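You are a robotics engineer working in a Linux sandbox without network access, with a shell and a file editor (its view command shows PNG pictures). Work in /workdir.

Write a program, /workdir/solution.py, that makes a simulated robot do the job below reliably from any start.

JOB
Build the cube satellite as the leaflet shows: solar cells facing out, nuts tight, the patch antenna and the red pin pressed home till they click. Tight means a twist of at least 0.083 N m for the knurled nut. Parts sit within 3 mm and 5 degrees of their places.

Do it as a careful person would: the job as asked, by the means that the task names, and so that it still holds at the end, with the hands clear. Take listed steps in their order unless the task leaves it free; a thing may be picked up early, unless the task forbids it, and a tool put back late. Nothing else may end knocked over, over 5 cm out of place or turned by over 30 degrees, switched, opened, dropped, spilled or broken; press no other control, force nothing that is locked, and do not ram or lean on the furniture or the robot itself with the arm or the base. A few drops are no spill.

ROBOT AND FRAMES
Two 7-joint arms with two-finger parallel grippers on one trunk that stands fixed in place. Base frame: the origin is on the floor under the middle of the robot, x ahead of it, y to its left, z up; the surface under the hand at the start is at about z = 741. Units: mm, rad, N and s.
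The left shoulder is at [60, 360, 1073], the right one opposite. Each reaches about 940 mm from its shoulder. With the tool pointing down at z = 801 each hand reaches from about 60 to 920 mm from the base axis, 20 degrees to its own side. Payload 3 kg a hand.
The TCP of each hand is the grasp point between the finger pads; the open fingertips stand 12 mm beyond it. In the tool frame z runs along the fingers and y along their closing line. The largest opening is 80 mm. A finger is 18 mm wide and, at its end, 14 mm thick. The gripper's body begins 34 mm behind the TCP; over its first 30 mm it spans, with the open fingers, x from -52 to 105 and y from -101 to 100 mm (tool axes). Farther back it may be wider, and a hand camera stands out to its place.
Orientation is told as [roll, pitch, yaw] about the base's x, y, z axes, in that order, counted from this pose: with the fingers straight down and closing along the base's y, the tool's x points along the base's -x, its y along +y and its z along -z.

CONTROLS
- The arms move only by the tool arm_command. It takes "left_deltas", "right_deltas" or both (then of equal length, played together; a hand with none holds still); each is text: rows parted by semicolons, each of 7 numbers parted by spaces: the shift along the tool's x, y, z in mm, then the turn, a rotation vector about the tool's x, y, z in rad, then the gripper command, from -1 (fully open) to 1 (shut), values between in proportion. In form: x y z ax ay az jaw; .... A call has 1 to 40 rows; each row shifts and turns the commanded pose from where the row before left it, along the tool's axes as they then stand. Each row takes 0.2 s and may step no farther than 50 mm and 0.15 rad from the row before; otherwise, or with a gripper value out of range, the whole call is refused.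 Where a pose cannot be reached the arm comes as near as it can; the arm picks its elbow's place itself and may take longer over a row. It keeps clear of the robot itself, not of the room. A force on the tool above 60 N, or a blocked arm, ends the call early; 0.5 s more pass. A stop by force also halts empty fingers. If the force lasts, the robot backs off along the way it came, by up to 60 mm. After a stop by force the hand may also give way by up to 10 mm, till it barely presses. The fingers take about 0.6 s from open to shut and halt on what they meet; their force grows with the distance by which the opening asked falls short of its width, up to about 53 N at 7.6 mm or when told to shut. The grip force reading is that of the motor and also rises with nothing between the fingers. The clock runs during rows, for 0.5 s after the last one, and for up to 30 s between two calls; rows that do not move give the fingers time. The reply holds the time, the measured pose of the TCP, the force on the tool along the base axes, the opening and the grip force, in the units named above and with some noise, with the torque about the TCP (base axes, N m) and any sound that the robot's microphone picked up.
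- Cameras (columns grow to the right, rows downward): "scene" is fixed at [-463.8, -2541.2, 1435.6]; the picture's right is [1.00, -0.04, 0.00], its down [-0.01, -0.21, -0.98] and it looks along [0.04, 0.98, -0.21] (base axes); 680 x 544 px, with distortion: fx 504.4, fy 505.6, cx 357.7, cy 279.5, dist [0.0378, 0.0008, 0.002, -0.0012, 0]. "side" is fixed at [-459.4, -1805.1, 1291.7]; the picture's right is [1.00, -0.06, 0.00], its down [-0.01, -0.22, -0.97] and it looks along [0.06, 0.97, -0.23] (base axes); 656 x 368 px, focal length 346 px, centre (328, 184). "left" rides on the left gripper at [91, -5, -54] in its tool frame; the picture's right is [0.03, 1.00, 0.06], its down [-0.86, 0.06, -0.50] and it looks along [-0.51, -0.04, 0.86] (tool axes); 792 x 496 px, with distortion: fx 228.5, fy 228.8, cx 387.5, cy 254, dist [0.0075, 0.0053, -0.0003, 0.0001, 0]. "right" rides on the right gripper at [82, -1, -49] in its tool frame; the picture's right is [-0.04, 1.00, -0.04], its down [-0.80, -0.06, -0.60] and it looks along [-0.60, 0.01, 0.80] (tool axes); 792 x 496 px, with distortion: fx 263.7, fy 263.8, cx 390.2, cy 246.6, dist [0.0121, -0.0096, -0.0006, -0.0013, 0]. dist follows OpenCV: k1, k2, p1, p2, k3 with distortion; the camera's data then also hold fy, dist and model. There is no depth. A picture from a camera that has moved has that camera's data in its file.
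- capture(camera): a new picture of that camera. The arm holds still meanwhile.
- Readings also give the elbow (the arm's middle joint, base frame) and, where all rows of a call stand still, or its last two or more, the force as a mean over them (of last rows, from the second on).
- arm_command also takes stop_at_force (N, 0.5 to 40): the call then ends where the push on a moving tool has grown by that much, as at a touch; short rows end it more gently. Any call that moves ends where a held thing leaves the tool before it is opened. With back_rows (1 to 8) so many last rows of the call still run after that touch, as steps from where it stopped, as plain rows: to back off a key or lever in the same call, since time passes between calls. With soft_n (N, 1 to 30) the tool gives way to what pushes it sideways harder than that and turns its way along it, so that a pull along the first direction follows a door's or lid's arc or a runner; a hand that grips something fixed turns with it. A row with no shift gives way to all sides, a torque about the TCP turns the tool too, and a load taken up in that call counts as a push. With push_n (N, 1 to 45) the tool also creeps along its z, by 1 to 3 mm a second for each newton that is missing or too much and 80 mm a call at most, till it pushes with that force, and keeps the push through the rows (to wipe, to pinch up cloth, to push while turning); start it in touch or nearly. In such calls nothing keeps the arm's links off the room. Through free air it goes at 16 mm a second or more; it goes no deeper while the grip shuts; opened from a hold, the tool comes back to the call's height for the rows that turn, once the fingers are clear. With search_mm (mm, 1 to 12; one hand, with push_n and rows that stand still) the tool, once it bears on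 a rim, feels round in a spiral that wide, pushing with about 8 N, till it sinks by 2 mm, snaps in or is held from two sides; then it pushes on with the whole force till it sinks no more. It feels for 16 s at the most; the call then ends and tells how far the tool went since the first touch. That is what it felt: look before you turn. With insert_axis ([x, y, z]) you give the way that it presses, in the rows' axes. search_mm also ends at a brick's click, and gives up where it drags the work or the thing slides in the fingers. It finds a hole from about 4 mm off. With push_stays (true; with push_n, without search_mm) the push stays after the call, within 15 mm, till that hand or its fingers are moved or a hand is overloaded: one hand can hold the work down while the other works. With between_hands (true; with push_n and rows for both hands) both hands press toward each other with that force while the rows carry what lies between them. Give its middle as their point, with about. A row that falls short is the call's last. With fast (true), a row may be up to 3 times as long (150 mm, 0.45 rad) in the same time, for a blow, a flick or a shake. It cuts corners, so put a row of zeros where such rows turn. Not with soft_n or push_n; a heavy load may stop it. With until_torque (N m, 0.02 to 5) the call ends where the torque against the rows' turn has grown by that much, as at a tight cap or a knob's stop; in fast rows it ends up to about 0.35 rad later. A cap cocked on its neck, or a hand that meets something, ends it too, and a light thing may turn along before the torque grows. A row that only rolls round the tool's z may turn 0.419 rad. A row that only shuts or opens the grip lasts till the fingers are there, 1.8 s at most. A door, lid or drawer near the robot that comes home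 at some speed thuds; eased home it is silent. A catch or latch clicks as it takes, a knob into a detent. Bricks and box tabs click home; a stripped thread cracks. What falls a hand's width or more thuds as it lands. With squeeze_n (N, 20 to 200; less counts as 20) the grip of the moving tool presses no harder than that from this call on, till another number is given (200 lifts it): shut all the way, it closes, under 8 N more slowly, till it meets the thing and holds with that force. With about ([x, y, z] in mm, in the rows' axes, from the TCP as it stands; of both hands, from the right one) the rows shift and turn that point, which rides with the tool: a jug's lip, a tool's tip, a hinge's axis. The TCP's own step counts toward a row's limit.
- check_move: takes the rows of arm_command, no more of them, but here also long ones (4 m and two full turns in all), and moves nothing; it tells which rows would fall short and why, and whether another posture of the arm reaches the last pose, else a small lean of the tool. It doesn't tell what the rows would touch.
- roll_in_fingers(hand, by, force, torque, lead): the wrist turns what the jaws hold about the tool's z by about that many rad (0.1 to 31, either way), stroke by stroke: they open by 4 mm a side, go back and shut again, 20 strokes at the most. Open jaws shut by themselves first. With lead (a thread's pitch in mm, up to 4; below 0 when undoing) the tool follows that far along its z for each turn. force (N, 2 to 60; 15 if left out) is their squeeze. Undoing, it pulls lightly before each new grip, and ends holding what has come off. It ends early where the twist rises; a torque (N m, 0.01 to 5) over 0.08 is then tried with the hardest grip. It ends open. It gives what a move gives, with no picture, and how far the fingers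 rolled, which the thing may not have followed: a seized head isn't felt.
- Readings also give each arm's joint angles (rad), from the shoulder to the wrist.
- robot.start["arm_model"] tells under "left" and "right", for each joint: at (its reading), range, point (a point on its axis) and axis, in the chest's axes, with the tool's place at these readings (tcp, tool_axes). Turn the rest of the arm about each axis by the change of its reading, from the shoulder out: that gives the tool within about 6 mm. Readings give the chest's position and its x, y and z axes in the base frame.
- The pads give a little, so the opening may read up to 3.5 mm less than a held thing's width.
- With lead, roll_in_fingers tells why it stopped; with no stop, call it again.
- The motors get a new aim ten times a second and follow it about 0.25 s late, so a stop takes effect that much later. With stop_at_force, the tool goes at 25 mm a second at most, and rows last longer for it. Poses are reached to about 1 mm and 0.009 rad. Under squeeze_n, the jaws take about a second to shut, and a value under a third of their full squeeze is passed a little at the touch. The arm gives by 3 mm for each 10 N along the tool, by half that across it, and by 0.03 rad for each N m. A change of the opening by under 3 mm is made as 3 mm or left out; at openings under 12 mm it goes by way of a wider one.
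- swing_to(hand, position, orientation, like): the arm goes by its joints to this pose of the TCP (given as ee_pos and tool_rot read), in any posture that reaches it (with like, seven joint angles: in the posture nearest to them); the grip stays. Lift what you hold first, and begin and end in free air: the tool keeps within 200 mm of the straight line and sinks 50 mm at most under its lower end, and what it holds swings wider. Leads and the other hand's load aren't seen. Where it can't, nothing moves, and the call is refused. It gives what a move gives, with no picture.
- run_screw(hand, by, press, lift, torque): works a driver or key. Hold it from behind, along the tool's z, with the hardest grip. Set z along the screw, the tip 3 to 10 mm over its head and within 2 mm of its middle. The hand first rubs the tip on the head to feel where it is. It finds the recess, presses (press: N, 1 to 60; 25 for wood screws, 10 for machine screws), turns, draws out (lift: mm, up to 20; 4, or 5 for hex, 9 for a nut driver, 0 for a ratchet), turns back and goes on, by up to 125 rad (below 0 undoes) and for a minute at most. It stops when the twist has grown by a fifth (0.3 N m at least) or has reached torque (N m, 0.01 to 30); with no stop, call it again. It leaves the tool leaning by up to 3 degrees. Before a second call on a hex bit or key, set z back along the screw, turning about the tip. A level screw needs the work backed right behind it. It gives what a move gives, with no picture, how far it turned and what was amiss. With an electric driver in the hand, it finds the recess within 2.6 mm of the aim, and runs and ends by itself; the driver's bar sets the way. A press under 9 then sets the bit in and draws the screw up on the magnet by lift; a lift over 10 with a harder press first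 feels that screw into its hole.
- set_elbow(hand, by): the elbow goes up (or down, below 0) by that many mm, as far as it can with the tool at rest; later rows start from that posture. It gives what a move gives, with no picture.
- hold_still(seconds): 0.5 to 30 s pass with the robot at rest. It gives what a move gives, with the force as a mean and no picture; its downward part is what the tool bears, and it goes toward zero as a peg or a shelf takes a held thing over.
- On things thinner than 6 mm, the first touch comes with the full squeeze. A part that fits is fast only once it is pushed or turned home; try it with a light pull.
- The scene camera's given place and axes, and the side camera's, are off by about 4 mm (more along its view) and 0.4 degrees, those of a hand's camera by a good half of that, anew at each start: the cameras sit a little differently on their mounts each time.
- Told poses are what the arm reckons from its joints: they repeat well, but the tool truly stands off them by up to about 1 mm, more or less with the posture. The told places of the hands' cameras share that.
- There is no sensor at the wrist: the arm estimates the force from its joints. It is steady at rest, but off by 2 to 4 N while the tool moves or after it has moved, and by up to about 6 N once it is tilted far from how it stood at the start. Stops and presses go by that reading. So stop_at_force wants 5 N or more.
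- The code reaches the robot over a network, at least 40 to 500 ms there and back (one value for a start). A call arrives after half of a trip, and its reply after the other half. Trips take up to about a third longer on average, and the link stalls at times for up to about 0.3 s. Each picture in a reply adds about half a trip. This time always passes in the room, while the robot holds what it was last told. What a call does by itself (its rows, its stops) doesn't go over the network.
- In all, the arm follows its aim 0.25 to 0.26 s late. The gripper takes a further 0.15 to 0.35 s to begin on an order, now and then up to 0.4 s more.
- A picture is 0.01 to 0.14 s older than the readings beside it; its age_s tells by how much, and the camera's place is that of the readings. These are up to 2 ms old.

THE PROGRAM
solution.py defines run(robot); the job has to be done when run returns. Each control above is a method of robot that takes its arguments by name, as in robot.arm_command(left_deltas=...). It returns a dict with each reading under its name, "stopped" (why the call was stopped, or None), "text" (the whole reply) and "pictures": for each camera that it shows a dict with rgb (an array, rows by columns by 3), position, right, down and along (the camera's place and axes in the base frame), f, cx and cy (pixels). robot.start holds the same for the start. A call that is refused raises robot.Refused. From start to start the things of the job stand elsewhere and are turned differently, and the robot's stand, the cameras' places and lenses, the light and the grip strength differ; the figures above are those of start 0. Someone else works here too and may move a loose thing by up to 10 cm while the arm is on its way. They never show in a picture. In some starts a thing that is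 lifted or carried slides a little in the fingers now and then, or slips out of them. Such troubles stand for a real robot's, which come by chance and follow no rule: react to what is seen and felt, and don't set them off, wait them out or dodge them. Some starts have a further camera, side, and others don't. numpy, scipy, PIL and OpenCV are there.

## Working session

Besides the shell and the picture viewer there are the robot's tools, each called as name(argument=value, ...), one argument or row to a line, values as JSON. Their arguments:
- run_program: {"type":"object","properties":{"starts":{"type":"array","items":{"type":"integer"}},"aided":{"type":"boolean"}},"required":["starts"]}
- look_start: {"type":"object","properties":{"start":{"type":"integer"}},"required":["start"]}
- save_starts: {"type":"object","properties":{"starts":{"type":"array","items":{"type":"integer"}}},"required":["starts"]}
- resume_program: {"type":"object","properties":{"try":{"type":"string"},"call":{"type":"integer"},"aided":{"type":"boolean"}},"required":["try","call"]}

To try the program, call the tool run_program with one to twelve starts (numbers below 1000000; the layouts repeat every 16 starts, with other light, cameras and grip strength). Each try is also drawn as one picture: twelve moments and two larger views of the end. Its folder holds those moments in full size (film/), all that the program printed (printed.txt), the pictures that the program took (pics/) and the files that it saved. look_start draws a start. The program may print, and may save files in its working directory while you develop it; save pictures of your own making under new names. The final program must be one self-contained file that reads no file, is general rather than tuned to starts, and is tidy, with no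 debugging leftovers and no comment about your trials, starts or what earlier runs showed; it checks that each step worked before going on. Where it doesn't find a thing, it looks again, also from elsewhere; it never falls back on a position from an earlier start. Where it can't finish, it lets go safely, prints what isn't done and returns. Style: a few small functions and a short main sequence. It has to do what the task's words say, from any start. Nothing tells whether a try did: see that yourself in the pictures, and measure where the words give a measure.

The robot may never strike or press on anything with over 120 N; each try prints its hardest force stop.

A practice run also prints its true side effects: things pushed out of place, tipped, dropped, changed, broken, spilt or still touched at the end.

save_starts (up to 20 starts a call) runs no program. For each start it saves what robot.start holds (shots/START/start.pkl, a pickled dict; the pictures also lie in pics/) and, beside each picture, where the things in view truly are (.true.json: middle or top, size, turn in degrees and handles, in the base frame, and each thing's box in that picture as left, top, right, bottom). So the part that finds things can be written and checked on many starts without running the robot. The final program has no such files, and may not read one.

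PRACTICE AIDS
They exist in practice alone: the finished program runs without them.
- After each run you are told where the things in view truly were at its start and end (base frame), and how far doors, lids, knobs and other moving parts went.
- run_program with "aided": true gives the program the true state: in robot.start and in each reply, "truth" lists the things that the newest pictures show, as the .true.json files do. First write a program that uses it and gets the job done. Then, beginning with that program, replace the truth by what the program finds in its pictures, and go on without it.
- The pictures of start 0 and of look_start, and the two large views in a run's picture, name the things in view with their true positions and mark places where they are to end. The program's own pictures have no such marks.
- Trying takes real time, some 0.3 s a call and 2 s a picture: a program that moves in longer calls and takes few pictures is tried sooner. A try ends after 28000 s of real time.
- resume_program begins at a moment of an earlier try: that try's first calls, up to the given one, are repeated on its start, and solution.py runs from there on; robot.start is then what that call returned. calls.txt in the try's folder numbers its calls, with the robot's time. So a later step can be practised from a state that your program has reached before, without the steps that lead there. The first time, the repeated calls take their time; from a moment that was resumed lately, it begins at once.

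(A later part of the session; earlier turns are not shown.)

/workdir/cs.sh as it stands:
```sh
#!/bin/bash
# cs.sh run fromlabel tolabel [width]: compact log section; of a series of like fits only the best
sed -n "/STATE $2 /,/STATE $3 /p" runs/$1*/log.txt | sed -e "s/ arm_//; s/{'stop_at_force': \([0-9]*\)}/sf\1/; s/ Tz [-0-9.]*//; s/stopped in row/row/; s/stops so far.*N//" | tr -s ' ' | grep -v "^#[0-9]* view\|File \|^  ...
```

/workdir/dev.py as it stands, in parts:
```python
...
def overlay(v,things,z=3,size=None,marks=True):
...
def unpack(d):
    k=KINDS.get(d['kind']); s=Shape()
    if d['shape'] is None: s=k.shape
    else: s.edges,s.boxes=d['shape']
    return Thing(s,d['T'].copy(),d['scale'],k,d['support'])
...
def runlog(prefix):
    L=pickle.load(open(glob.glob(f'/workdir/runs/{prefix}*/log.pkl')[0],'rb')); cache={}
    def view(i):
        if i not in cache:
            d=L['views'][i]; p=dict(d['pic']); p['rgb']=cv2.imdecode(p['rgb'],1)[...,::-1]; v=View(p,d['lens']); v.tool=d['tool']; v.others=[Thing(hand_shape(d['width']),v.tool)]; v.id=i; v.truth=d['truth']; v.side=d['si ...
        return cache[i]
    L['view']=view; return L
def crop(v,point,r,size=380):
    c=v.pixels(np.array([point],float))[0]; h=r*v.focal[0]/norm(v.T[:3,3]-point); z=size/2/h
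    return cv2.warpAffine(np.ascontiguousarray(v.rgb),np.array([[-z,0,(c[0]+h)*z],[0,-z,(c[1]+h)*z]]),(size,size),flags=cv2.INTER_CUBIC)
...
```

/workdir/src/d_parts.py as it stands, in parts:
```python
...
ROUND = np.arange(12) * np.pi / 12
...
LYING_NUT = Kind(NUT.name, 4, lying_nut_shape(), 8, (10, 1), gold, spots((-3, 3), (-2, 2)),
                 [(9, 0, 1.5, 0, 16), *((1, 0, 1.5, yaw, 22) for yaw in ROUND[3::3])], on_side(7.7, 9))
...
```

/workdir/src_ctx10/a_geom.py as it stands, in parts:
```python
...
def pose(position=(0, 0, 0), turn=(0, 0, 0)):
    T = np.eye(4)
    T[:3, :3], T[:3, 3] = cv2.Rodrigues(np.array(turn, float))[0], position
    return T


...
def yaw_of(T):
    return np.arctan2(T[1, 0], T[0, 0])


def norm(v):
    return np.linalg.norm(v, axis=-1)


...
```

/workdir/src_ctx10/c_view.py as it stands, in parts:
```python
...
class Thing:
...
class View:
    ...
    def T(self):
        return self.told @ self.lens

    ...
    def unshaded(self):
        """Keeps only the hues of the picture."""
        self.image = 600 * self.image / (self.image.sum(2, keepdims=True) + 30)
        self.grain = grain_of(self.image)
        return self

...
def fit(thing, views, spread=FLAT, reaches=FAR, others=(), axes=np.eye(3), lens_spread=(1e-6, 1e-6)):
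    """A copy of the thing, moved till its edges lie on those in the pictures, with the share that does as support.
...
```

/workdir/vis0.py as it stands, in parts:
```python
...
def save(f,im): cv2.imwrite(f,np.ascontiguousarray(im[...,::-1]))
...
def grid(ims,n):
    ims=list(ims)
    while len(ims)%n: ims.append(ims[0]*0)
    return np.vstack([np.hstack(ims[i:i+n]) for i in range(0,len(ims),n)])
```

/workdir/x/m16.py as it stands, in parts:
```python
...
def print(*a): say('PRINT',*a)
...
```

```bash
cd /workdir; sed -n 323,346p runs/039_start68/calls.txt | cut -c1-60 | tr '\n' ';'; grep STATE runs/034_start56/log.txt | tail -8; grep -h "sf25\|'stop_at_force': 25" -B1 runs/039_start80/log.txt runs/039_start68/log.txt | tr -s ' ' | cut -c1-130; ./cs.sh 039_start80 step10 rack | grep -v "fit.*sup 0.[01]" | cut -c1-140 | head -70
```

```text
323 728.6 s arm_command;324 742.9 s arm_command;325 743.9 s arm_command;326 744.9 s arm_command;327 746.6 s arm_command;328 746.7 s capture;329 748.8 s arm_command;330 750.2 s arm_command;331 751.8 s arm_command;332 758.6 s roll_in_fingers;333 761.0 s arm_command;334 774.6 s arm_command;335 775.5 s arm_command;336 776.5 s arm_command;337 778.3 s arm_command;338 778.3 s capture;339 780.4 s arm_command;340 781.8 s arm_command;341 783.8 s arm_command;342 790.7 s roll_in_fingers;343 793.0 s arm_command;344 806.3 s arm_command;345 807.2 s arm_command;346 808.2 s arm_command;=== STATE rack call 271 t 575.7 605.3 real 786
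=== STATE step11 call 288 t 641.9 633.1 real 832
=== STATE step12 call 377 t 648.8 884.4 real 1743
=== STATE step13 call 463 t 648.8 1120.0 real 2270
=== STATE step14 call 552 t 1140.0 1368.8 real 2847
=== STATE step15 call 642 t 1385.9 1609.7 real 3395
=== STATE step16 call 685 t 1672.5 1704.9 real 3595
=== STATE step17 call 707 t 1725.4 1743.9 real 3642
#39 r arm_ [ 743.8 -580.7 924. ] F [ 0.1 -0.8 -2.2] Tz -0.11 w 68.2 47.8 q0.7,-0.0 
#40 r arm_ {'stop_at_force': 25} [ 744.2 -580.8 849.4] F [ 0.4 -0.2 -0.6] Tz 0.08 w 68.2 48.4 q0.8,-0.0 
--
#61 r arm_ [654.8 -89.8 922.3] F [ 0.8 -0.4 -2.1] Tz -0.1 w 68.2 48.5 q0.5,0.0 
#62 r arm_ {'stop_at_force': 25} [654.4 -90.2 850.2] F [ 0.4 -0.5 -1.8] Tz -0.05 w 68.2 48.3 q0.6,0.0 
--
#245 r arm_ [643.7 -29. 904.6] F [ 0.4 -0.7 -6.2] Tz -0.17 w 67.8 48.8 q0.6,0.2 
#246 r arm_ {'stop_at_force': 25} [650.4 -26.2 880.3] F [ 0.7 -0.7 -3.7] Tz -0.12 w 67.8 47.9 q0.6,0.2 stopped in row 2 (right han
--
#267 r arm_ [644.5 -29.5 906.2] F [ 0.3 -0.5 -7.6] Tz -0.11 w 67.8 48.2 q0.7,0.7 
#268 r arm_ {'stop_at_force': 25} [649.7 -29. 879.8] F [ 0.6 -0.6 -4.9] Tz 0.02 w 67.8 48.2 q0.7,0.6 stopped in row 2 (right hand)
--
#290 r arm_ [ 744.4 -577.8 928.7] F [ 1.5 -1.5 -6.2] Tz -0.02 w 67.5 47.1 q0.7,0.5 
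#291 r arm_ {'stop_at_force': 25} [ 749.8 -575.2 888.4] F [ 1. 0.5 -4.5] Tz -0.14 w 67.5 47.0 q0.8,0.5 stopped in row 2 (right han
--
#38 l arm_ [623.3 78.2 879. ] F [-0.6 -0.1 -0.8] Tz 0.0 w 65.2 35.1 q0.5,0.3 
#39 l arm_ {'stop_at_force': 25} [623.7 78.1 836.8] F [-0.4 1.3 -1.4] Tz 0.14 w 65.2 34.7 q0.6,0.3 
=== STATE step10 call 239 t 526.3 537.9 real 1034
#240 r [654. -89.8 907.8] F [ 0.9 -2. -0.2] w 79.6 0.0 q0.5,0.1 
 fit 331 follow frame [56] sup 0.61 at [630.23 -90.92 741.46] 92.1 moved [0.2 0.3 0.26] [-0. -0. 0.09]
#242 r [654. -89.7 887.7] F [ 1.7 -0.9 0.5] w 76.8 0.0 q0.5,0.1 
#243 r sf10 [654.1 -89.6 862.6] F [-0.2 -0.6 1.2] w 76.8 0.0 q0.6,0.1 
#244 r {'squeeze_n': 200} [654.1 -89.8 862.5] F [-0.1 0. 1.2] w 67.8 48.2 q0.6,0.1 
#245 r [643.7 -29. 904.6] F [ 0.4 -0.7 -6.2] w 67.8 48.8 q0.6,0.2 
#246 r sf25 [650.4 -26.2 880.3] F [ 0.7 -0.7 -3.7] w 67.8 47.9 q0.6,0.2 row 2 (right hand): FORCE
#247 r [650. -26.5 880.3] F [ 0.4 -1.2 0.3] w 76.8 0.0 q0.6,0.2 
#248 r [649.2 -26.2 929.4] F [ 1.1 -1.4 0. ] w 76.8 0.1 q0.5,0.2 
#249 r [649.2 -26.1 929.5] F [ 1.2 -1.5 0.1] w 79.6 0.1 q0.5,0.2 
PRINT Trouble: the frame is not where it was expected
#251 r [ 648.5 -26.1 1000.8] F [ 0. -1.3 0.9] w 79.6 0.0 q0.5,0.2 
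#252 r [ 420.4 -480.7 1080.3] F [-0.2 -1.1 -0.7] w 79.6 0.1 q-0.5,-0.1 
#253 l [719.1 392.2 997.1] F [-0.1 -1. -2.1] w 80.1 0.1 q0.7,-0.5 
#255 l [ 714.1 112.4 1018. ] F [-1.1 -0.3 -2.1] w 80.1 0.1 q0.8,-0.3 
#257 l [ 419.8 480.1 1080.8] F [ 0.3 -1. -1.3] w 80.1 0.0 q-0.6,-0.6 
#258 r [ 723. -329.4 990.9] F [-0.4 -1.2 0.8] w 79.6 0.0 q0.7,0.1 
#260 r [ 704.8 -57.1 1011.3] F [1. 0.3 0.4] w 79.6 0.1 q0.9,0.2 
#262 r [677.5 -25.7 907.4] F [ 0.5 -1.2 0.2] w 79.6 0.0 q0.8,0.6 
 fit 350 follow frame [62] sup 0.42 at [652.64 -26.4 741.3 ] 91.5 moved [-0.46 1.24 0.01] [-0. -0. 0.79]
#264 r [676.6 -26.1 887.2] F [ 0.8 -1.4 0.8] w 76.8 0.1 q0.8,0.6 
#265 r sf10 [676.7 -26. 863.6] F [-0.8 -1.1 3.5] w 76.8 0.1 q0.8,0.6 
#266 r {'squeeze_n': 200} [676.5 -25.4 864.5] F [2.1 0.3 5.2] w 67.8 48.5 q0.8,0.6 
#267 r [644.5 -29.5 906.2] F [ 0.3 -0.5 -7.6] w 67.8 48.2 q0.7,0.7 
#268 r sf25 [649.7 -29. 879.8] F [ 0.6 -0.6 -4.9] w 67.8 48.2 q0.7,0.6 row 2 (right hand): FORCE
#269 r [649.7 -29. 879.9] F [ 0.7 -2.2 0.4] w 76.8 0.1 q0.7,0.6 
#270 r [648.5 -28.3 930.4] F [ 0.9 -1.2 1. ] w 76.8 0.0 q0.7,0.7 
#271 r [648.5 -28.2 930.4] F [ 1. -1.3 0.9] w 79.6 0.0 q0.7,0.7 
 fit 362 follow frame [63] sup 0.21 at [639.04 -29.36 741.18] 95.7 moved [ -1.26 -19.01 -0.03] [ 0. -0. -0.05]
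PRINT Trouble: the frame is not where it was expected
#273 r [648.4 -28.4 999.9] F [ 0.8 -1.6 0.3] w 79.6 0.1 q0.6,0.7 
#274 r [ 420.3 -480.3 1080.6] F [ 0.2 -0.9 1. ] w 79.6 0.0 q-0.6,0.4 
#275 l [717.7 292.2 997.1] F [-1.8 0.6 -1.4] w 80.1 0.0 q0.7,-0.5 
#277 l [ 688.6 27.2 1015.9] F [-1.6 -0.7 -1.9] w 80.1 0.0 q0.9,-0.3 
#279 l [ 418.9 478.6 1080.4] F [-1.4 -2.1 -2.7] w 80.1 0.1 q-0.7,-0.7 
#280 r [ 722.7 -429.7 991.2] F [-0.1 -1.9 1. ] w 79.6 0.1 q0.7,0.6 
#282 r [ 718.5 -151.9 1011.5] F [ 0.3 -0.8 0.3] w 79.6 0.1 q0.9,0.6 
#284 r [676.1 -27.8 907.8] F [ 0.2 -1.8 1. ] w 79.6 0.0 q0.8,0.6 
 fit 372 follow frame [68] sup 0.47 at [654.36 -28.61 741.4 ] 93.0 moved [ 0.2 -1.44 0.05] [-0. 0. 0.04]
#286 r [677.6 -27.6 887.7] F [1. 0.1 0.4] w 76.8 0.0 q0.8,0.6 
#287 r sf10 [677.9 -27.6 863.7] F [ 0.6 -0.8 2.6] w 76.8 0.0 q0.8,0.6 
#288 r {'squeeze_n': 200} [677.7 -27.1 864.7] F [2.5 0.2 3.7] w 67.8 47.5 q0.8,0.6 
#289 r [ 727.7 -439.9 928.1] F [ 1.1 -1. -6.8] w 67.5 47.1 q0.6,0.6 
#290 r [ 744.4 -577.8 928.7] F [ 1.5 -1.5 -6.2] w 67.5 47.1 q0.7,0.5 
#291 r sf25 [ 749.8 -575.2 888.4] F [ 1. 0.5 -4.5] w 67.5 47.0 q0.8,0.5 row 2 (right hand): FORCE
#292 r [ 749.8 -575.4 888.4] F [0.7 0.5 1. ] w 76.6 0.0 q0.8,0.5 
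#293 r [ 748.9 -574.7 938.5] F [ 1.4 -1.1 0.3] w 76.6 0.1 q0.7,0.5 
#294 r [ 749. -574.8 938.9] F [ 1.6 -1.2 0.3] w 80.1 0.0 q0.7,0.5 
PRINT Trouble: the frame is not where it was expected
#296 r [ 748.8 -574.8 999.6] F [ 0. -1.4 -0.4] w 80.1 0.1 q0.7,0.5 
#297 r [ 420. -480.7 1079.7] F [ 1. -1. 1.4] w 80.1 0.1 q-0.6,0.5 
#298 l [719.7 492.9 997. ] F [-1.6 -1.1 -2.2] w 80.1 0.0 q0.8,-0.7 
#300 l [ 714.6 213.2 1017.6] F [-1.4 -2.2 -2.3] w 80.1 0.1 q0.8,-0.6 
#302 l [ 419.7 479.4 1079.6] F [-1.3 -0.5 0.2] w 80.1 0.2 q-0.7,-0.8 
#303 r [ 723.1 -229.1 990.3] F [ 0.2 -1.5 0.3] w 80.1 0.1 q0.8,0.8 
#305 r [ 667.8 15.6 1013.5] F [ 0.9 -0.2 1.1] w 80.1 0.1 q1.0,0.8 
#307 r [779.6 -90.5 810.1] F [ 1.4 -0.5 1.6] w 80.1 0.1 q1.2,0.8 
 fit 389 follow rack [74] sup 0.90 at [ 784.08 -102.1 741.53] -159.8 moved [-0.41 -0.58 0.14] [ 0. -0. 0.]
#309 r [779.7 -90.5 790.7] F [ 0.6 -1.1 0.6] w 67.1 0.0 q1.3,0.8 
#310 r sf10 [779.4 -89.9 765.7] F [ 0.6 -0.6 1. ] w 67.1 0.2 q1.3,0.8 
#311 r {'squeeze_n': 200} [779.5 -90.2 765.7] F [ 0.5 -0.7 -0.2] w 58.3 47.8 q1.3,0.7 
#312 r [ 836.2 -107.9 765.2] F [ 1.6 -0.4 0.1] w 58.3 48.1 q1.5,0.8 
#313 r [ 836.3 -107.8 765.2] F [ 1.3 -0.3 0. ] w 66.4 0.0 q1.5,0.8 
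#314 r [ 836.2 -107.6 815.4] F [ 1.1 -0.2 -0.2] w 66.4 0.0 q1.4,0.9 
#315 r [ 836.2 -107.5 815.3] F [ 1. -0.2 -0.3] w 80.1 0.0 q1.4,0.9 
 fit 391 follow rack [75] sup 0.91 at [ 849.36 -110.26 741.48] -100.0 moved [-0.41 0.61 0.11] [ 0. -0. -0.58]
=== STATE rack call 316 t 748.8 795.7 real 1668
```

```bash
cd /workdir; grep "^kinds" runs/039_start7[13]/log.txt | cut -c1-330 | grep -o "039_start7.\|'knu', [^)]*)\|'spa', 'F[^)]*)" | tr '\n' ' '; echo; grep -n "STATE step1[1-5]\|true knurled" runs/039_start73/log.txt | tail -22 | cut -c1-100; ./cs.sh 039_start73 step14 step15 | cut -c1-150
```

```text
039_start71 'knu', False, 93) 'knu', False, 70) 'knu', 'F1', 47) 'knu', 'F1', 43) 'spa', 'F2', 63) 039_start71 'knu', False, 87) 'knu', False, 67) 'knu', 'F1', 47) 'knu', 'F1', 48) 'spa', 'F2', 41) 039_start73 'knu', False, 82) 'knu', 'F1', 50) 'knu', 'F1', 53) 'knu', 'F1', 49) 039_start73 'knu', False, 77) 'knu', 'F0', 49) 'knu', 'F1', 59) 'knu', 'F1', 52) 
838:=== STATE step11 call 361 t 905.8 897.1 real 1527
948:   true knurled nut [796.0, -293.0, 748.0] -28.0 0 [739.0, 756.0]
949:   true knurled nut [620.0, -338.0, 743.0] 2.0 90 [735.0, 752.0]
950:   true knurled nut [724.0, -578.0, 743.0] -93.0 90 [732.0, 754.0]
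951:=== STATE step12 call 390 t 964.1 971.6 real 1585
1046:   true knurled nut [613.0, -96.0, 861.0] -109.0 0 [853.0, 869.0]
1047:   true knurled nut [620.0, -338.0, 743.0] 2.0 90 [735.0, 752.0]
1048:   true knurled nut [724.0, -578.0, 743.0] -93.0 90 [732.0, 754.0]
1049:=== STATE step13 call 410 t 964.1 1013.9 real 1623
1170:   true knurled nut [613.0, -96.0, 861.0] -109.0 0 [853.0, 869.0]
1171:   true knurled nut [650.0, -28.0, 856.0] 100.0 90 [847.0, 866.0]
1172:   true knurled nut [676.0, -82.0, 861.0] -78.0 0 [853.0, 869.0]
1173:=== STATE step14 call 439 t 1065.7 1073.2 real 1684
1259:   true knurled nut [613.0, -96.0, 861.0] -109.0 0 [853.0, 869.0]
1260:   true knurled nut [650.0, -28.0, 857.0] 100.0 90 [847.0, 866.0]
1261:   true knurled nut [603.0, -38.0, 861.0] 6.0 0 [853.0, 869.0]
1262:=== STATE step15 call 467 t 1134.2 1142.2 real 1760
=== STATE step14 call 439 t 1065.7 1073.2 real 1684
#440 r [ 739.5 -574.7 814.8] F [ 2.1 -0.7 0.2] w 79.6 0.0 q1.0,-0.7 
#442 r [ 719.6 -563.5 818.3] F [ 1. -0.4 -0.9] w 79.6 0.1 q0.8,-0.5 
 fit 640 study knurled nut [112] sup 0.44 at [ 727.09 -578.29 736. ] 0.7 moved [3.42 0.57 0. ] [ 0. -0. 0.66]
#444 r [ 724.8 -579. 794.5] F [ 1.3 0.3 -0.4] w 51.8 0.1 q0.9,-0.3 
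#445 r [ 724.2 -579.1 774.7] F [ 1.7 -0.5 -0.2] w 29.7 0.0 q0.9,-0.4 
#446 r sf10 [ 724.6 -579.3 749.5] F [ 2.5 -0.8 0.2] w 29.7 0.1 q1.0,-0.3 
#447 r {'squeeze_n': 200} [ 724.7 -579.2 749.4] F [ 2.4 -0.7 0.3] w 16.6 34.0 q1.0,-0.3 
#448 r [ 719.8 -580.9 765.1] F [ 1.1 -0.4 -0.4] w 16.6 34.6 q1.0,-0.6 
#449 r sf10 [ 719.3 -580.6 749.7] F [ 2.2 -0.8 0.5] w 16.6 34.3 q1.0,-0.6 
#450 r [ 719.3 -580.6 749.6] F [ 2.2 -0.9 0.9] w 29.5 0.0 q1.0,-0.6 
#451 r [ 719.7 -580.8 799.2] F [ 1.2 0. -0.5] w 29.5 0.1 q0.9,-0.6 
#452 r [ 719.8 -580.9 799.2] F [ 1.3 0. -0.5] w 80.0 0.0 q0.9,-0.6 
 fit 666 follow knurled nut [113] sup 0.60 at [ 719.3 -582.01 736.14] -92.7 moved [ 2.01 -0.68 -0.01] [ 0. 0. -2.07]
#454 r [ 718.3 -591.1 796.3] F [ 3.3 1.3 -2.3] w 46.0 0.1 q1.2,-0.5 
#455 r [ 719.2 -590.8 778.4] F [ 2.8 1.8 -1.6] w 24.0 0.0 q1.2,-0.5 
#456 r sf10 [ 719.9 -590.9 753.7] F [ 2.4 1.5 -0.8] w 24.0 0.0 q1.3,-0.5 
#457 r {'squeeze_n': 200} [ 720. -590.7 752.6] F [ 2.1 1.2 -0.9] w 14.5 34.2 q1.3,-0.5 
#458 r [596. -43.3 900.2] F [ 3.6 -0.2 -1.4] w 14.5 33.2 q0.4,-0.3 
 fit 667 firm knurled nut [114] sup 0.54 at [608.67 -32.97 890.3 ] -36.8 moved [-1.19 -0.24 0.94] [-0.02 -0.04 -0.03]
 fit 674 follow frame [114] sup 0.40 at [639.3 -57.4 736.58] -170.6 moved [ 0.71 0.05 -0.09] [-0. 0. -0.11]
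#460 l [579.1 171. 958.1] F [-1.6 1.4 0.8] w 80.0 0.0 q-0.7,-1.7 
#462 l [ 419.5 479.8 1079.7] F [ 0.3 1.1 -0.3] w 80.0 0.1 q-0.7,-0.6 
 fit 679 watch frame [115] sup 0.53 at [639.3 -57.4 736.58] -170.6 moved [0. 0. 0.] [ 0. -0. 0.]
 fit 680 firm knurled nut [114, 115] sup 0.53 at [608.98 -32.88 890.46] -36.0 moved [-1.03 -0.37 0.64] [ 0.07 -0.06 0.07]
 fit 681 best_slid knurled nut [114, 115] sup 0.57 at [609.49 -32.18 891.51] -138.5 moved [-1.2 -0.15 0.47] [ 0.05 -0.34 0. ]
#463 r [595.3 -43.2 889.2] F [ 2.4 0.2 -1.7] w 14.5 34.2 q0.5,-0.3 
#464 r sf12 [595.5 -43.8 871. ] F [ 2.7 -1.7 1.9] w 14.5 34.3 q0.5,-0.4 
#465 r [595.1 -43. 870. ] F [ 2.8 -0.8 0.5] w 23.4 0.0 q0.5,-0.4 
#466 r [594.8 -43.2 920.1] F [ 2.3 0.1 -2.4] w 23.6 0.2 q0.4,-0.3 
#467 r [595.5 -43.1 920.1] F [ 1.2 -0.3 -2.6] w 80.0 0.0 q0.4,-0.3 
 true satellite frame [639.0, -58.0, 799.0] -171.0 0 [735.0, 862.0]
 true knurled nut [613.0, -96.0, 861.0] -109.0 0 [853.0, 869.0]
 true knurled nut [650.0, -28.0, 857.0] 100.0 90 [847.0, 866.0]
 true knurled nut [603.0, -38.0, 861.0] 6.0 0 [853.0, 869.0]
=== STATE step15 call 467 t 1134.2 1142.2 real 1760
```

```bash
cd /workdir; ./cs.sh 039_start73 step13 step14 | cut -c1-150; grep "study" runs/039_start73/log.txt | awk '{split($0,a,"sup "); print substr(a[2],1,4)}' | tr '\n' ' ' | cut -c1-700
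```

```text
=== STATE step13 call 410 t 964.1 1013.9 real 1623
#411 r [ 634.3 -334.1 818.2] F [ 1.6 -0.8 0.4] w 80.0 0.0 q0.5,-0.1 
#413 r [ 614.6 -322.8 817.9] F [ 0.8 -0.6 -0.1] w 80.0 0.0 q0.4,0.0 
 fit 570 study knurled nut [103, 104] sup 0.41 at [ 619.1 -341.76 736.18] -97.3 moved [ 3.28 -0.12 -1.29] [-2.69 0. -6.73]
#415 r [ 739.2 -575.2 818.6] F [ 1.3 -0.9 0. ] w 80.0 0.0 q0.8,-0.3 
#417 r [ 718.3 -563.2 817.8] F [ 1.8 -0.8 -0.2] w 80.0 0.1 q0.8,0.0 
 fit 576 study knurled nut [106] sup 0.44 at [ 723.49 -580.44 736.07] -0.0 moved [ 0.21 -1.94 -0.01] [-0. 0. -0.02]
#419 r [ 618.6 -343.9 799.5] F [ 1.4 -0.4 -1.1] w 46.0 0.0 q0.5,0.4 
#420 r [ 618.7 -344.1 780.1] F [ 1.7 -1. -0.6] w 24.0 0.0 q0.6,0.4 
#421 r sf10 [ 618.9 -344. 754.9] F [ 2.6 -0.6 -0.5] w 24.0 0.1 q0.7,0.4 
#422 r {'squeeze_n': 200} [ 618.9 -344. 755. ] F [ 2.7 -0.7 -0.4] w 14.5 34.0 q0.7,0.4 
#423 r [657.7 -25.2 899.7] F [ 1.7 -0.4 -1.2] w 14.2 34.5 q0.7,-0.7 
 fit 603 firm knurled nut [107] sup 0.27 at [675.89 -21.81 892.35] -31.8 moved [ 1.58 0.14 -1.92] [0.04 0.01 0.04]
 fit 605 follow frame [107] sup 0.75 at [640.1 -57.45 736.54] -170.5 moved [-1.09 -0.21 0.17] [ 0. -0. 0.29]
#425 l [674.6 176.1 958.9] F [-0.8 2.3 -0.7] w 80.0 0.0 q-0.9,-1.9 
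#427 l [ 420.4 481.1 1079. ] F [-0.1 1.4 -0.7] w 80.0 0.2 q-0.7,-0.7 
 fit 606 watch frame [108] sup 0.52 at [640.1 -57.45 736.54] -170.5 moved [ 0. 0. -0.] [ 0. -0. 0.]
 fit 607 firm knurled nut [107, 108] sup 0.27 at [675.86 -21.81 892.38] -39.4 moved [ 1.61 0.15 -1.89] [0.01 0.01 0.02]
 fit 612 best_slid knurled nut [107, 108] sup 0.50 at [675.76 -21.88 886.47] 17.5 moved [-1.3 0.08 -1.79] [-0.03 0.21 0.18]
#428 r [656.5 -25.3 891.7] F [ 1.4 0.1 -1.5] w 14.2 34.0 q0.7,-0.7 
#429 r sf12 [656.4 -24.8 882.5] F [1. 0.1 0.1] w 14.2 34.1 q0.7,-0.7 row 1 (right hand): FORCE
#430 r [656.7 -25.1 904.8] F [ 1.8 -0.9 -3.3] w 14.2 33.7 q0.7,-0.7 
 fit 620 firm knurled nut [109] sup 0.30 at [676.51 -21.33 892.87] -50.9 moved [ 1.45 -0.04 -1.89] [0. 0.03 0. ]
 fit 622 follow frame [109] sup 0.74 at [639.99 -57.24 736.66] -170.5 moved [ 0.07 -0.22 0.12] [ 0. -0. -0.02]
#432 l [672.9 176.8 956.6] F [-0.6 1.3 0.4] w 80.0 0.1 q-0.8,-2.0 
#434 l [ 418.9 479.2 1079.6] F [-0.5 1.9 -0.3] w 80.0 0.0 q-0.7,-0.7 
 fit 623 watch frame [110] sup 0.52 at [639.99 -57.24 736.66] -170.5 moved [-0. 0. 0.] [-0. -0. 0.]
 fit 624 firm knurled nut [109, 110] sup 0.26 at [676.18 -21.09 892.66] -47.9 moved [ 1.23 0.25 -1.6 ] [0.03 0.03 0.04]
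 fit 633 best_slid knurled nut [109, 110] sup 0.34 at [675.53 -21.7 885.32] -164.6 moved [-1.42 -0.25 0.13] [ 0.09 -0.47 -0.11]
#435 r [654.8 -25.5 891.5] F [ 1.9 0.4 -0.5] w 14.2 33.7 q0.7,-0.7 
#436 r sf12 [654.3 -25.6 876.5] F [ 1.5 -0.5 -1.8] w 14.2 33.6 q0.7,-0.7 row 2 (right hand): FORCE
#437 r [654.3 -25.6 876.4] F [ 1.5 -0.6 -1.6] w 24.3 0.1 q0.7,-0.7 
#438 r [654.3 -25.8 926.1] F [ 2. -0.3 -1.9] w 24.3 0.0 q0.6,-0.8 
#439 r [654.3 -25.8 926.1] F [ 2. -0.3 -1.7] w 79.6 0.0 q0.6,-0.8 
 true satellite frame [639.0, -58.0, 799.0] -171.0 0 [735.0, 862.0]
 true knurled nut [613.0, -96.0, 861.0] -109.0 0 [853.0, 869.0]
 true knurled nut [650.0, -28.0, 856.0] 100.0 90 [847.0, 866.0]
 true knurled nut [676.0, -82.0, 861.0] -78.0 0 [853.0, 869.0]
=== STATE step14 call 439 t 1065.7 1073.2 real 1684
0.87 0.84 0.45 0.41 0.43 0.27 0.37 0.31 0.12 0.21 0.14 0.21 0.25 0.20 0.18 0.19 0.19 0.24 0.19 0.21 0.18 0.21 0.07 0.19 0.19 0.20 0.43 0.39 0.21 0.19 0.13 0.19 0.36 0.43 0.38 0.45 0.43 0.34 0.22 0.25 0.10 0.15 0.24 0.19 0.20 0.21 0.20 0.25 0.32 0.23 0.21 0.20 0.22 0.26 0.26 0.20 0.15 0.17 0.24 0.20 0.25 0.29 0.39 0.26 0.12 0.18 0.15 0.22 0.24 0.20 0.15 0.20 0.20 0.29 0.21 0.22 0.21 0.21 0.10 0.19 0.19 0.15 0.46 0.36 0.25 0.18 0.13 0.20 0.21 0.44 0.34 0.34 0.41 0.37 0.23 0.23 0.10 0.17 0.22 0.15 0.17 0.18 0.22 0.26 0.33 0.22 0.15 0.20 0.21 0.28 0.23 0.19 0.17 0.18 0.24 0.20 0.30 0.24 0.25 0.30 0.19 0.21 0.17 0.20 0.23 0.18 0.17 0.18 0.19 0.26 0.18 0.17 0.17 0.15 0.09 0.18 0.20 0.20 0.39 0.41 
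```

```bash
cd /workdir; export OMP_NUM_THREADS=1; cat > t17.py <<'E'
from dev import *
def studies():
    out=[]
    for run in('039_start71','039_start73'):
        L=runlog(run); seen=[]
        for f in L['fits']:
            if f['who']=='study' and len(f['views'])==1 and f['views'][0] not in seen:
                i=f['views'][0]; seen+=[i,i+1]; g=unpack(f['given']); vs=[L['view'](i),L['view'](i+1)]
                t=min([t for t in vs[0].truth+vs[1].truth if 'nut' in t['name']],key=lambda t:norm(np.array(t['centre'])-g.T[:3,3]))
                out.append((run,g,vs,t))
    return out
if __name__=='__main__':
    ims=[]
    for run,g,vs,t in studies():
        print(run,[v.id for v in vs],g.T[:3,3],{k:t[k] for k in('centre','yaw','tilt')})
        ims+=[crop(v,g.T[:3,3]+7*Z,18,200) for v in vs]
    save('v/t.png',grid(ims,6))
E
python3 t17.py
```

```text
Traceback (most recent call last):
  File "/workdir/t17.py", line 14, in <module>
    for run,g,vs,t in studies():
                      ~~~~~~~^^
  File "/workdir/t17.py", line 9, in studies
    t=min([t for t in vs[0].truth+vs[1].truth if 'nut' in t['name']],key=lambda t:norm(np.array(t['centre'])-g.T[:3,3]))
ValueError: min() iterable argument is empty
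```

View /workdir/v/t.png

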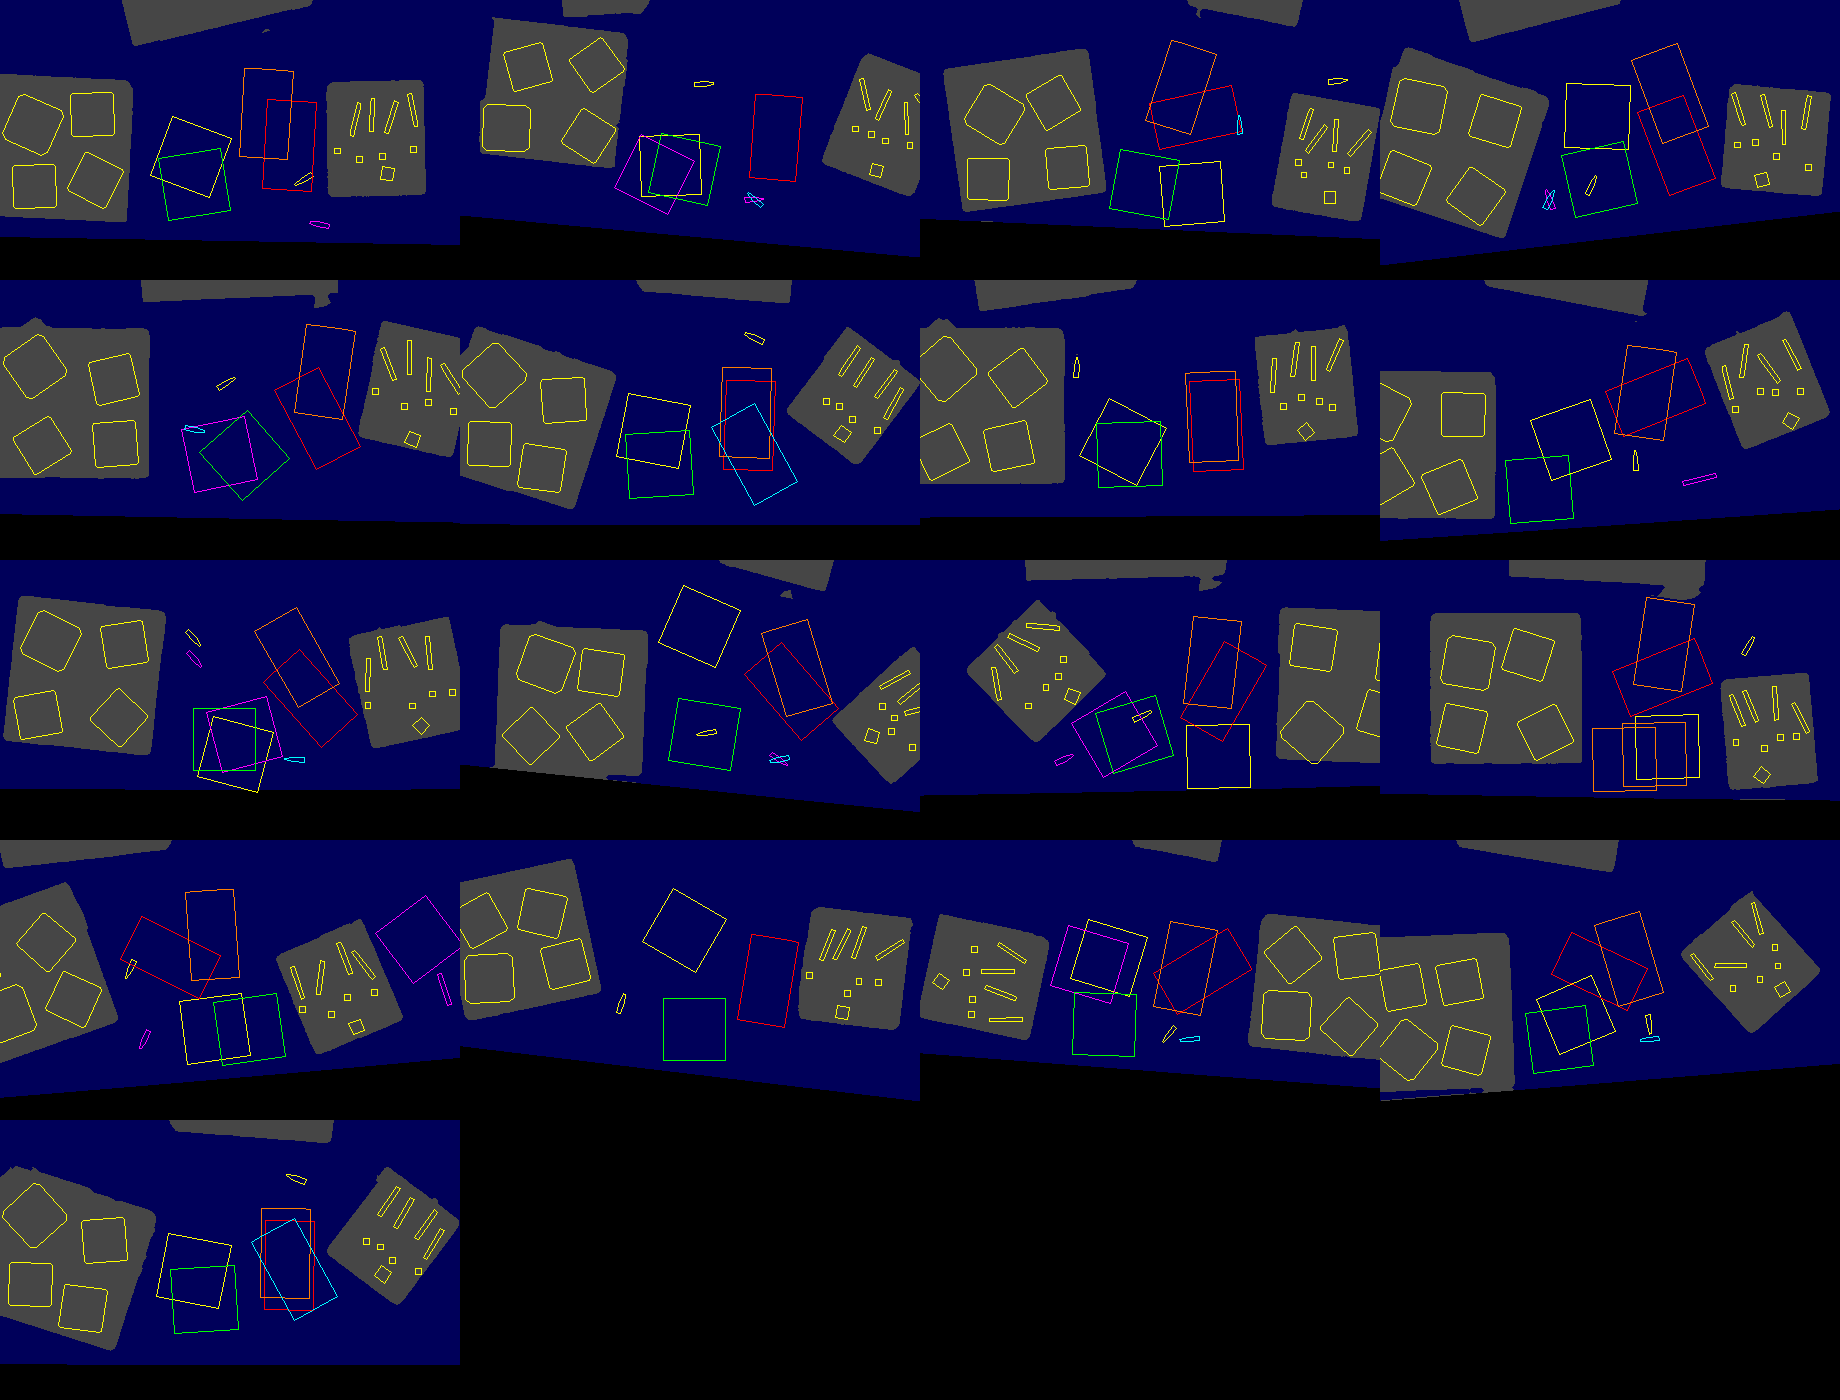

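```bash
cd /workdir; export OMP_NUM_THREADS=1; sed -i "s/-g.T\[:3,3\]))$/-g.T[:3,3]),default=dict(centre=0,yaw=0,tilt=-1))/" t17.py; python3 t17.py
```

```text
039_start71 [81, 82] [ 618.092 -534.177  738.318] {'centre': 0, 'yaw': 0, 'tilt': -1}
039_start71 [83, 84] [ 667.919 -190.781  738.216] {'centre': [667.0, -191.0, 746.0], 'yaw': -180.0, 'tilt': 90}
039_start71 [88, 89] [ 618.942 -533.357  738.32 ] {'centre': 0, 'yaw': 0, 'tilt': -1}
039_start71 [90, 91] [ 666.904 -190.969  738.145] {'centre': [667.0, -191.0, 746.0], 'yaw': -180.0, 'tilt': 90}
039_start71 [95, 96] [ 618.854 -533.425  738.32 ] {'centre': 0, 'yaw': 0, 'tilt': -1}
039_start71 [97, 98] [ 666.658 -190.784  738.179] {'centre': [667.0, -191.0, 746.0], 'yaw': -180.0, 'tilt': 90}
039_start71 [100, 101] [ 618.656 -533.062  738.32 ] {'centre': 0, 'yaw': 0, 'tilt': -1}
039_start71 [108, 109] [ 630.657 -524.845  738.272] {'centre': [631.0, -526.0, 746.0], 'yaw': 94.0, 'tilt': 90}
039_start73 [88, 89] [ 757.122 -445.911  740.125] {'centre': [757.0, -449.0, 748.0], 'yaw': 98.0, 'tilt': 0}
039_start73 [90, 91] [ 620.599 -339.274  736.235] {'centre': [620.0, -338.0, 743.0], 'yaw': 2.0, 'tilt': 90}
039_start73 [92, 93] [ 724.749 -570.734  736.135] {'centre': [724.0, -578.0, 743.0], 'yaw': -93.0, 'tilt': 90}
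039_start73 [97, 98] [ 619.2   -337.888  736.186] {'centre': [620.0, -338.0, 743.0], 'yaw': 2.0, 'tilt': 90}
039_start73 [99, 100] [ 723.479 -578.401  736.151] {'centre': [724.0, -578.0, 743.0], 'yaw': -93.0, 'tilt': 90}
039_start73 [103, 104] [ 619.216 -338.239  736.161] {'centre': [620.0, -338.0, 743.0], 'yaw': 2.0, 'tilt': 90}
039_start73 [105, 106] [ 723.277 -578.491  736.082] {'centre': [724.0, -578.0, 743.0], 'yaw': -93.0, 'tilt': 90}
039_start73 [111, 112] [ 723.673 -578.851  735.992] {'centre': [724.0, -578.0, 743.0], 'yaw': -93.0, 'tilt': 90}
```

View /workdir/v/t.png

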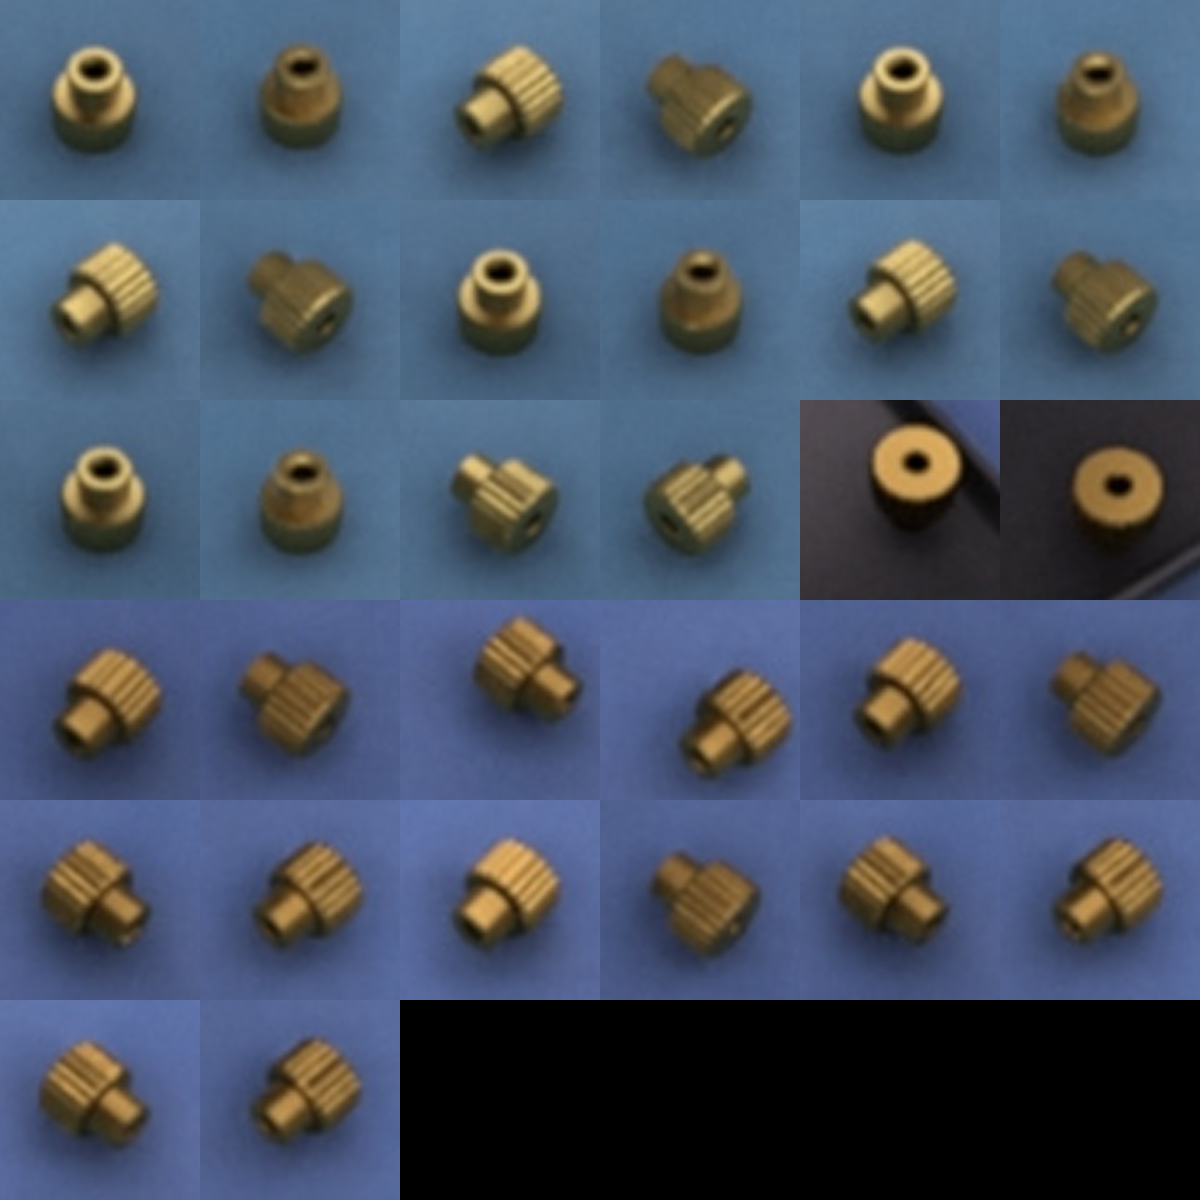

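```bash
cd /workdir; export OMP_NUM_THREADS=1; cat > t18.py <<'E'
from t17 import *
S=[s for s in studies() if s[3]['tilt']==90]
ims=[]
for run,g,vs,t in S:
    for mode in(0,1):
        if mode: vs=[v.unshaded() for v in vs]
        R=[]
        for yaw in ROUND:
            f=[fit(Thing(LYING_NUT.shape,pose(g.T[:3,3],2*yaw*Z),g.scale,LYING_NUT),[v]) for v in vs]
            j=fit(Thing(LYING_NUT.shape,pose(g.T[:3,3],2*yaw*Z),g.scale,LYING_NUT),vs,(5,5,3,1e-4,1e-4,.3,1e-5))
            R.append((np.mean([x.support for x in f]),f,j))
        R.sort(key=lambda r:-r[0]); J=sorted([r[2] for r in R],key=lambda j:-j.support)
        print(run[-2:],vs[0].id,t['yaw'],mode,['%.2f@%d'%(r[0],np.degrees(yaw_of(r[1][0].T))) for r in R[:4]],(R[0][1][0].T-R[0][1][1].T)[:2,3].round(1),'joint',['%.2f@%d'%(j.support,np.degrees(yaw_of(j.T))) for j in J[:4]],'%.1f'%(J[0].T-g.T)[2,3])
        if not mode: ims+=[overlay(v,[x],size=200) for v,x in zip(vs,R[0][1])]
save('v/t.png',grid(ims[:2]+ims[6:16],6))
E
python3 t18.py | tr -d "'"
```

```text
71 83 -180.0 0 [0.62@-90, 0.37@88, 0.32@119, 0.29@61] [-0.4  0.1] joint [0.63@-90, 0.33@118, 0.30@31, 0.27@63] -0.2
71 83 -180.0 1 [0.43@-87, 0.29@176, 0.27@87, 0.25@115] [0.2 0.3] joint [0.42@-88, 0.27@179, 0.26@61, 0.24@88] -0.2
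71 90 -180.0 0 [0.63@-89, 0.35@88, 0.30@-147, 0.30@144] [-0.2 -0.3] joint [0.62@-89, 0.30@118, 0.28@145, 0.28@0] 0.1
71 90 -180.0 1 [0.43@-88, 0.31@117, 0.29@174, 0.26@57] [ 0.5 -0.1] joint [0.42@-90, 0.27@176, 0.27@57, 0.24@92] 0.2
71 97 -180.0 0 [0.69@-91, 0.41@88, 0.35@118, 0.31@-179] [ 0.4 -0.1] joint [0.65@-89, 0.34@118, 0.31@64, 0.26@28] -0.0
71 97 -180.0 1 [0.42@-86, 0.27@176, 0.26@116, 0.25@-59] [0.8 0.2] joint [0.36@-89, 0.26@178, 0.26@-60, 0.24@92] -0.1
71 108 94.0 0 [0.63@-176, 0.36@3, 0.34@30, 0.31@92] [-0.  -0.1] joint [0.66@-176, 0.31@61, 0.30@-33, 0.29@33] -0.0
71 108 94.0 1 [0.42@-175, 0.31@28, 0.26@-31, 0.26@89] [-0.2  0. ] joint [0.41@-178, 0.31@30, 0.30@85, 0.28@1] -0.1
73 90 2.0 0 [0.65@-89, 0.38@179, 0.38@89, 0.32@61] [-0.8  0.8] joint [0.59@-87, 0.32@179, 0.29@62, 0.27@-57] -1.1
73 90 2.0 1 [0.46@-87, 0.31@117, 0.29@90, 0.28@-63] [-0.1  1.3] joint [0.47@-87, 0.28@-61, 0.27@179, 0.26@115] -0.7
73 92 -93.0 0 [0.68@0, 0.52@-179, 0.35@-62, 0.35@148] [0.2 0.6] joint [0.70@-1, 0.54@177, 0.34@-60, 0.32@-32] -0.7
73 92 -93.0 1 [0.40@-4, 0.29@32, 0.29@150, 0.28@-28] [-0.1  0.1] joint [0.41@-3, 0.32@176, 0.28@24, 0.27@-89] -0.0
73 97 2.0 0 [0.70@-90, 0.39@88, 0.36@-178, 0.33@-3] [-0.8  0.2] joint [0.62@-87, 0.30@86, 0.29@62, 0.28@179] -0.4
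73 97 2.0 1 [0.45@-88, 0.31@89, 0.27@-122, 0.26@59] [-0.4  0.7] joint [0.45@-89, 0.28@59, 0.27@-63, 0.26@-179] -0.5
73 99 -93.0 0 [0.67@0, 0.55@179, 0.33@149, 0.32@-90] [-0.  1.] joint [0.70@0, 0.56@178, 0.31@-59, 0.29@-32] -1.2
73 99 -93.0 1 [0.41@0, 0.32@30, 0.30@-173, 0.28@-88] [0.1 1.2] joint [0.46@0, 0.33@179, 0.29@92, 0.26@26] -1.3
73 103 2.0 0 [0.63@-89, 0.39@88, 0.35@-179, 0.33@0] [-0.7  0.9] joint [0.64@-89, 0.37@-177, 0.31@61, 0.29@-61] -1.1
73 103 2.0 1 [0.42@-87, 0.29@89, 0.28@-61, 0.27@118] [-0.1  1.4] joint [0.44@-87, 0.26@60, 0.25@-61, 0.24@-179] -1.3
73 105 -93.0 0 [0.68@0, 0.53@179, 0.35@-30, 0.33@115] [0.1 0.2] joint [0.72@-1, 0.56@177, 0.35@-31, 0.30@93] -0.2
73 105 -93.0 1 [0.45@-2, 0.33@179, 0.31@92, 0.29@-87] [0.  0.3] joint [0.45@-2, 0.34@178, 0.28@88, 0.25@27] -0.4
73 111 -93.0 0 [0.62@0, 0.52@179, 0.34@95, 0.33@-88] [-0.2  0.6] joint [0.65@0, 0.52@179, 0.31@30, 0.30@-27] -0.5
73 111 -93.0 1 [0.38@-1, 0.32@179, 0.31@27, 0.29@-87] [-0.4 -0.2] joint [0.41@0, 0.31@-179, 0.30@91, 0.27@149] -0.8
```

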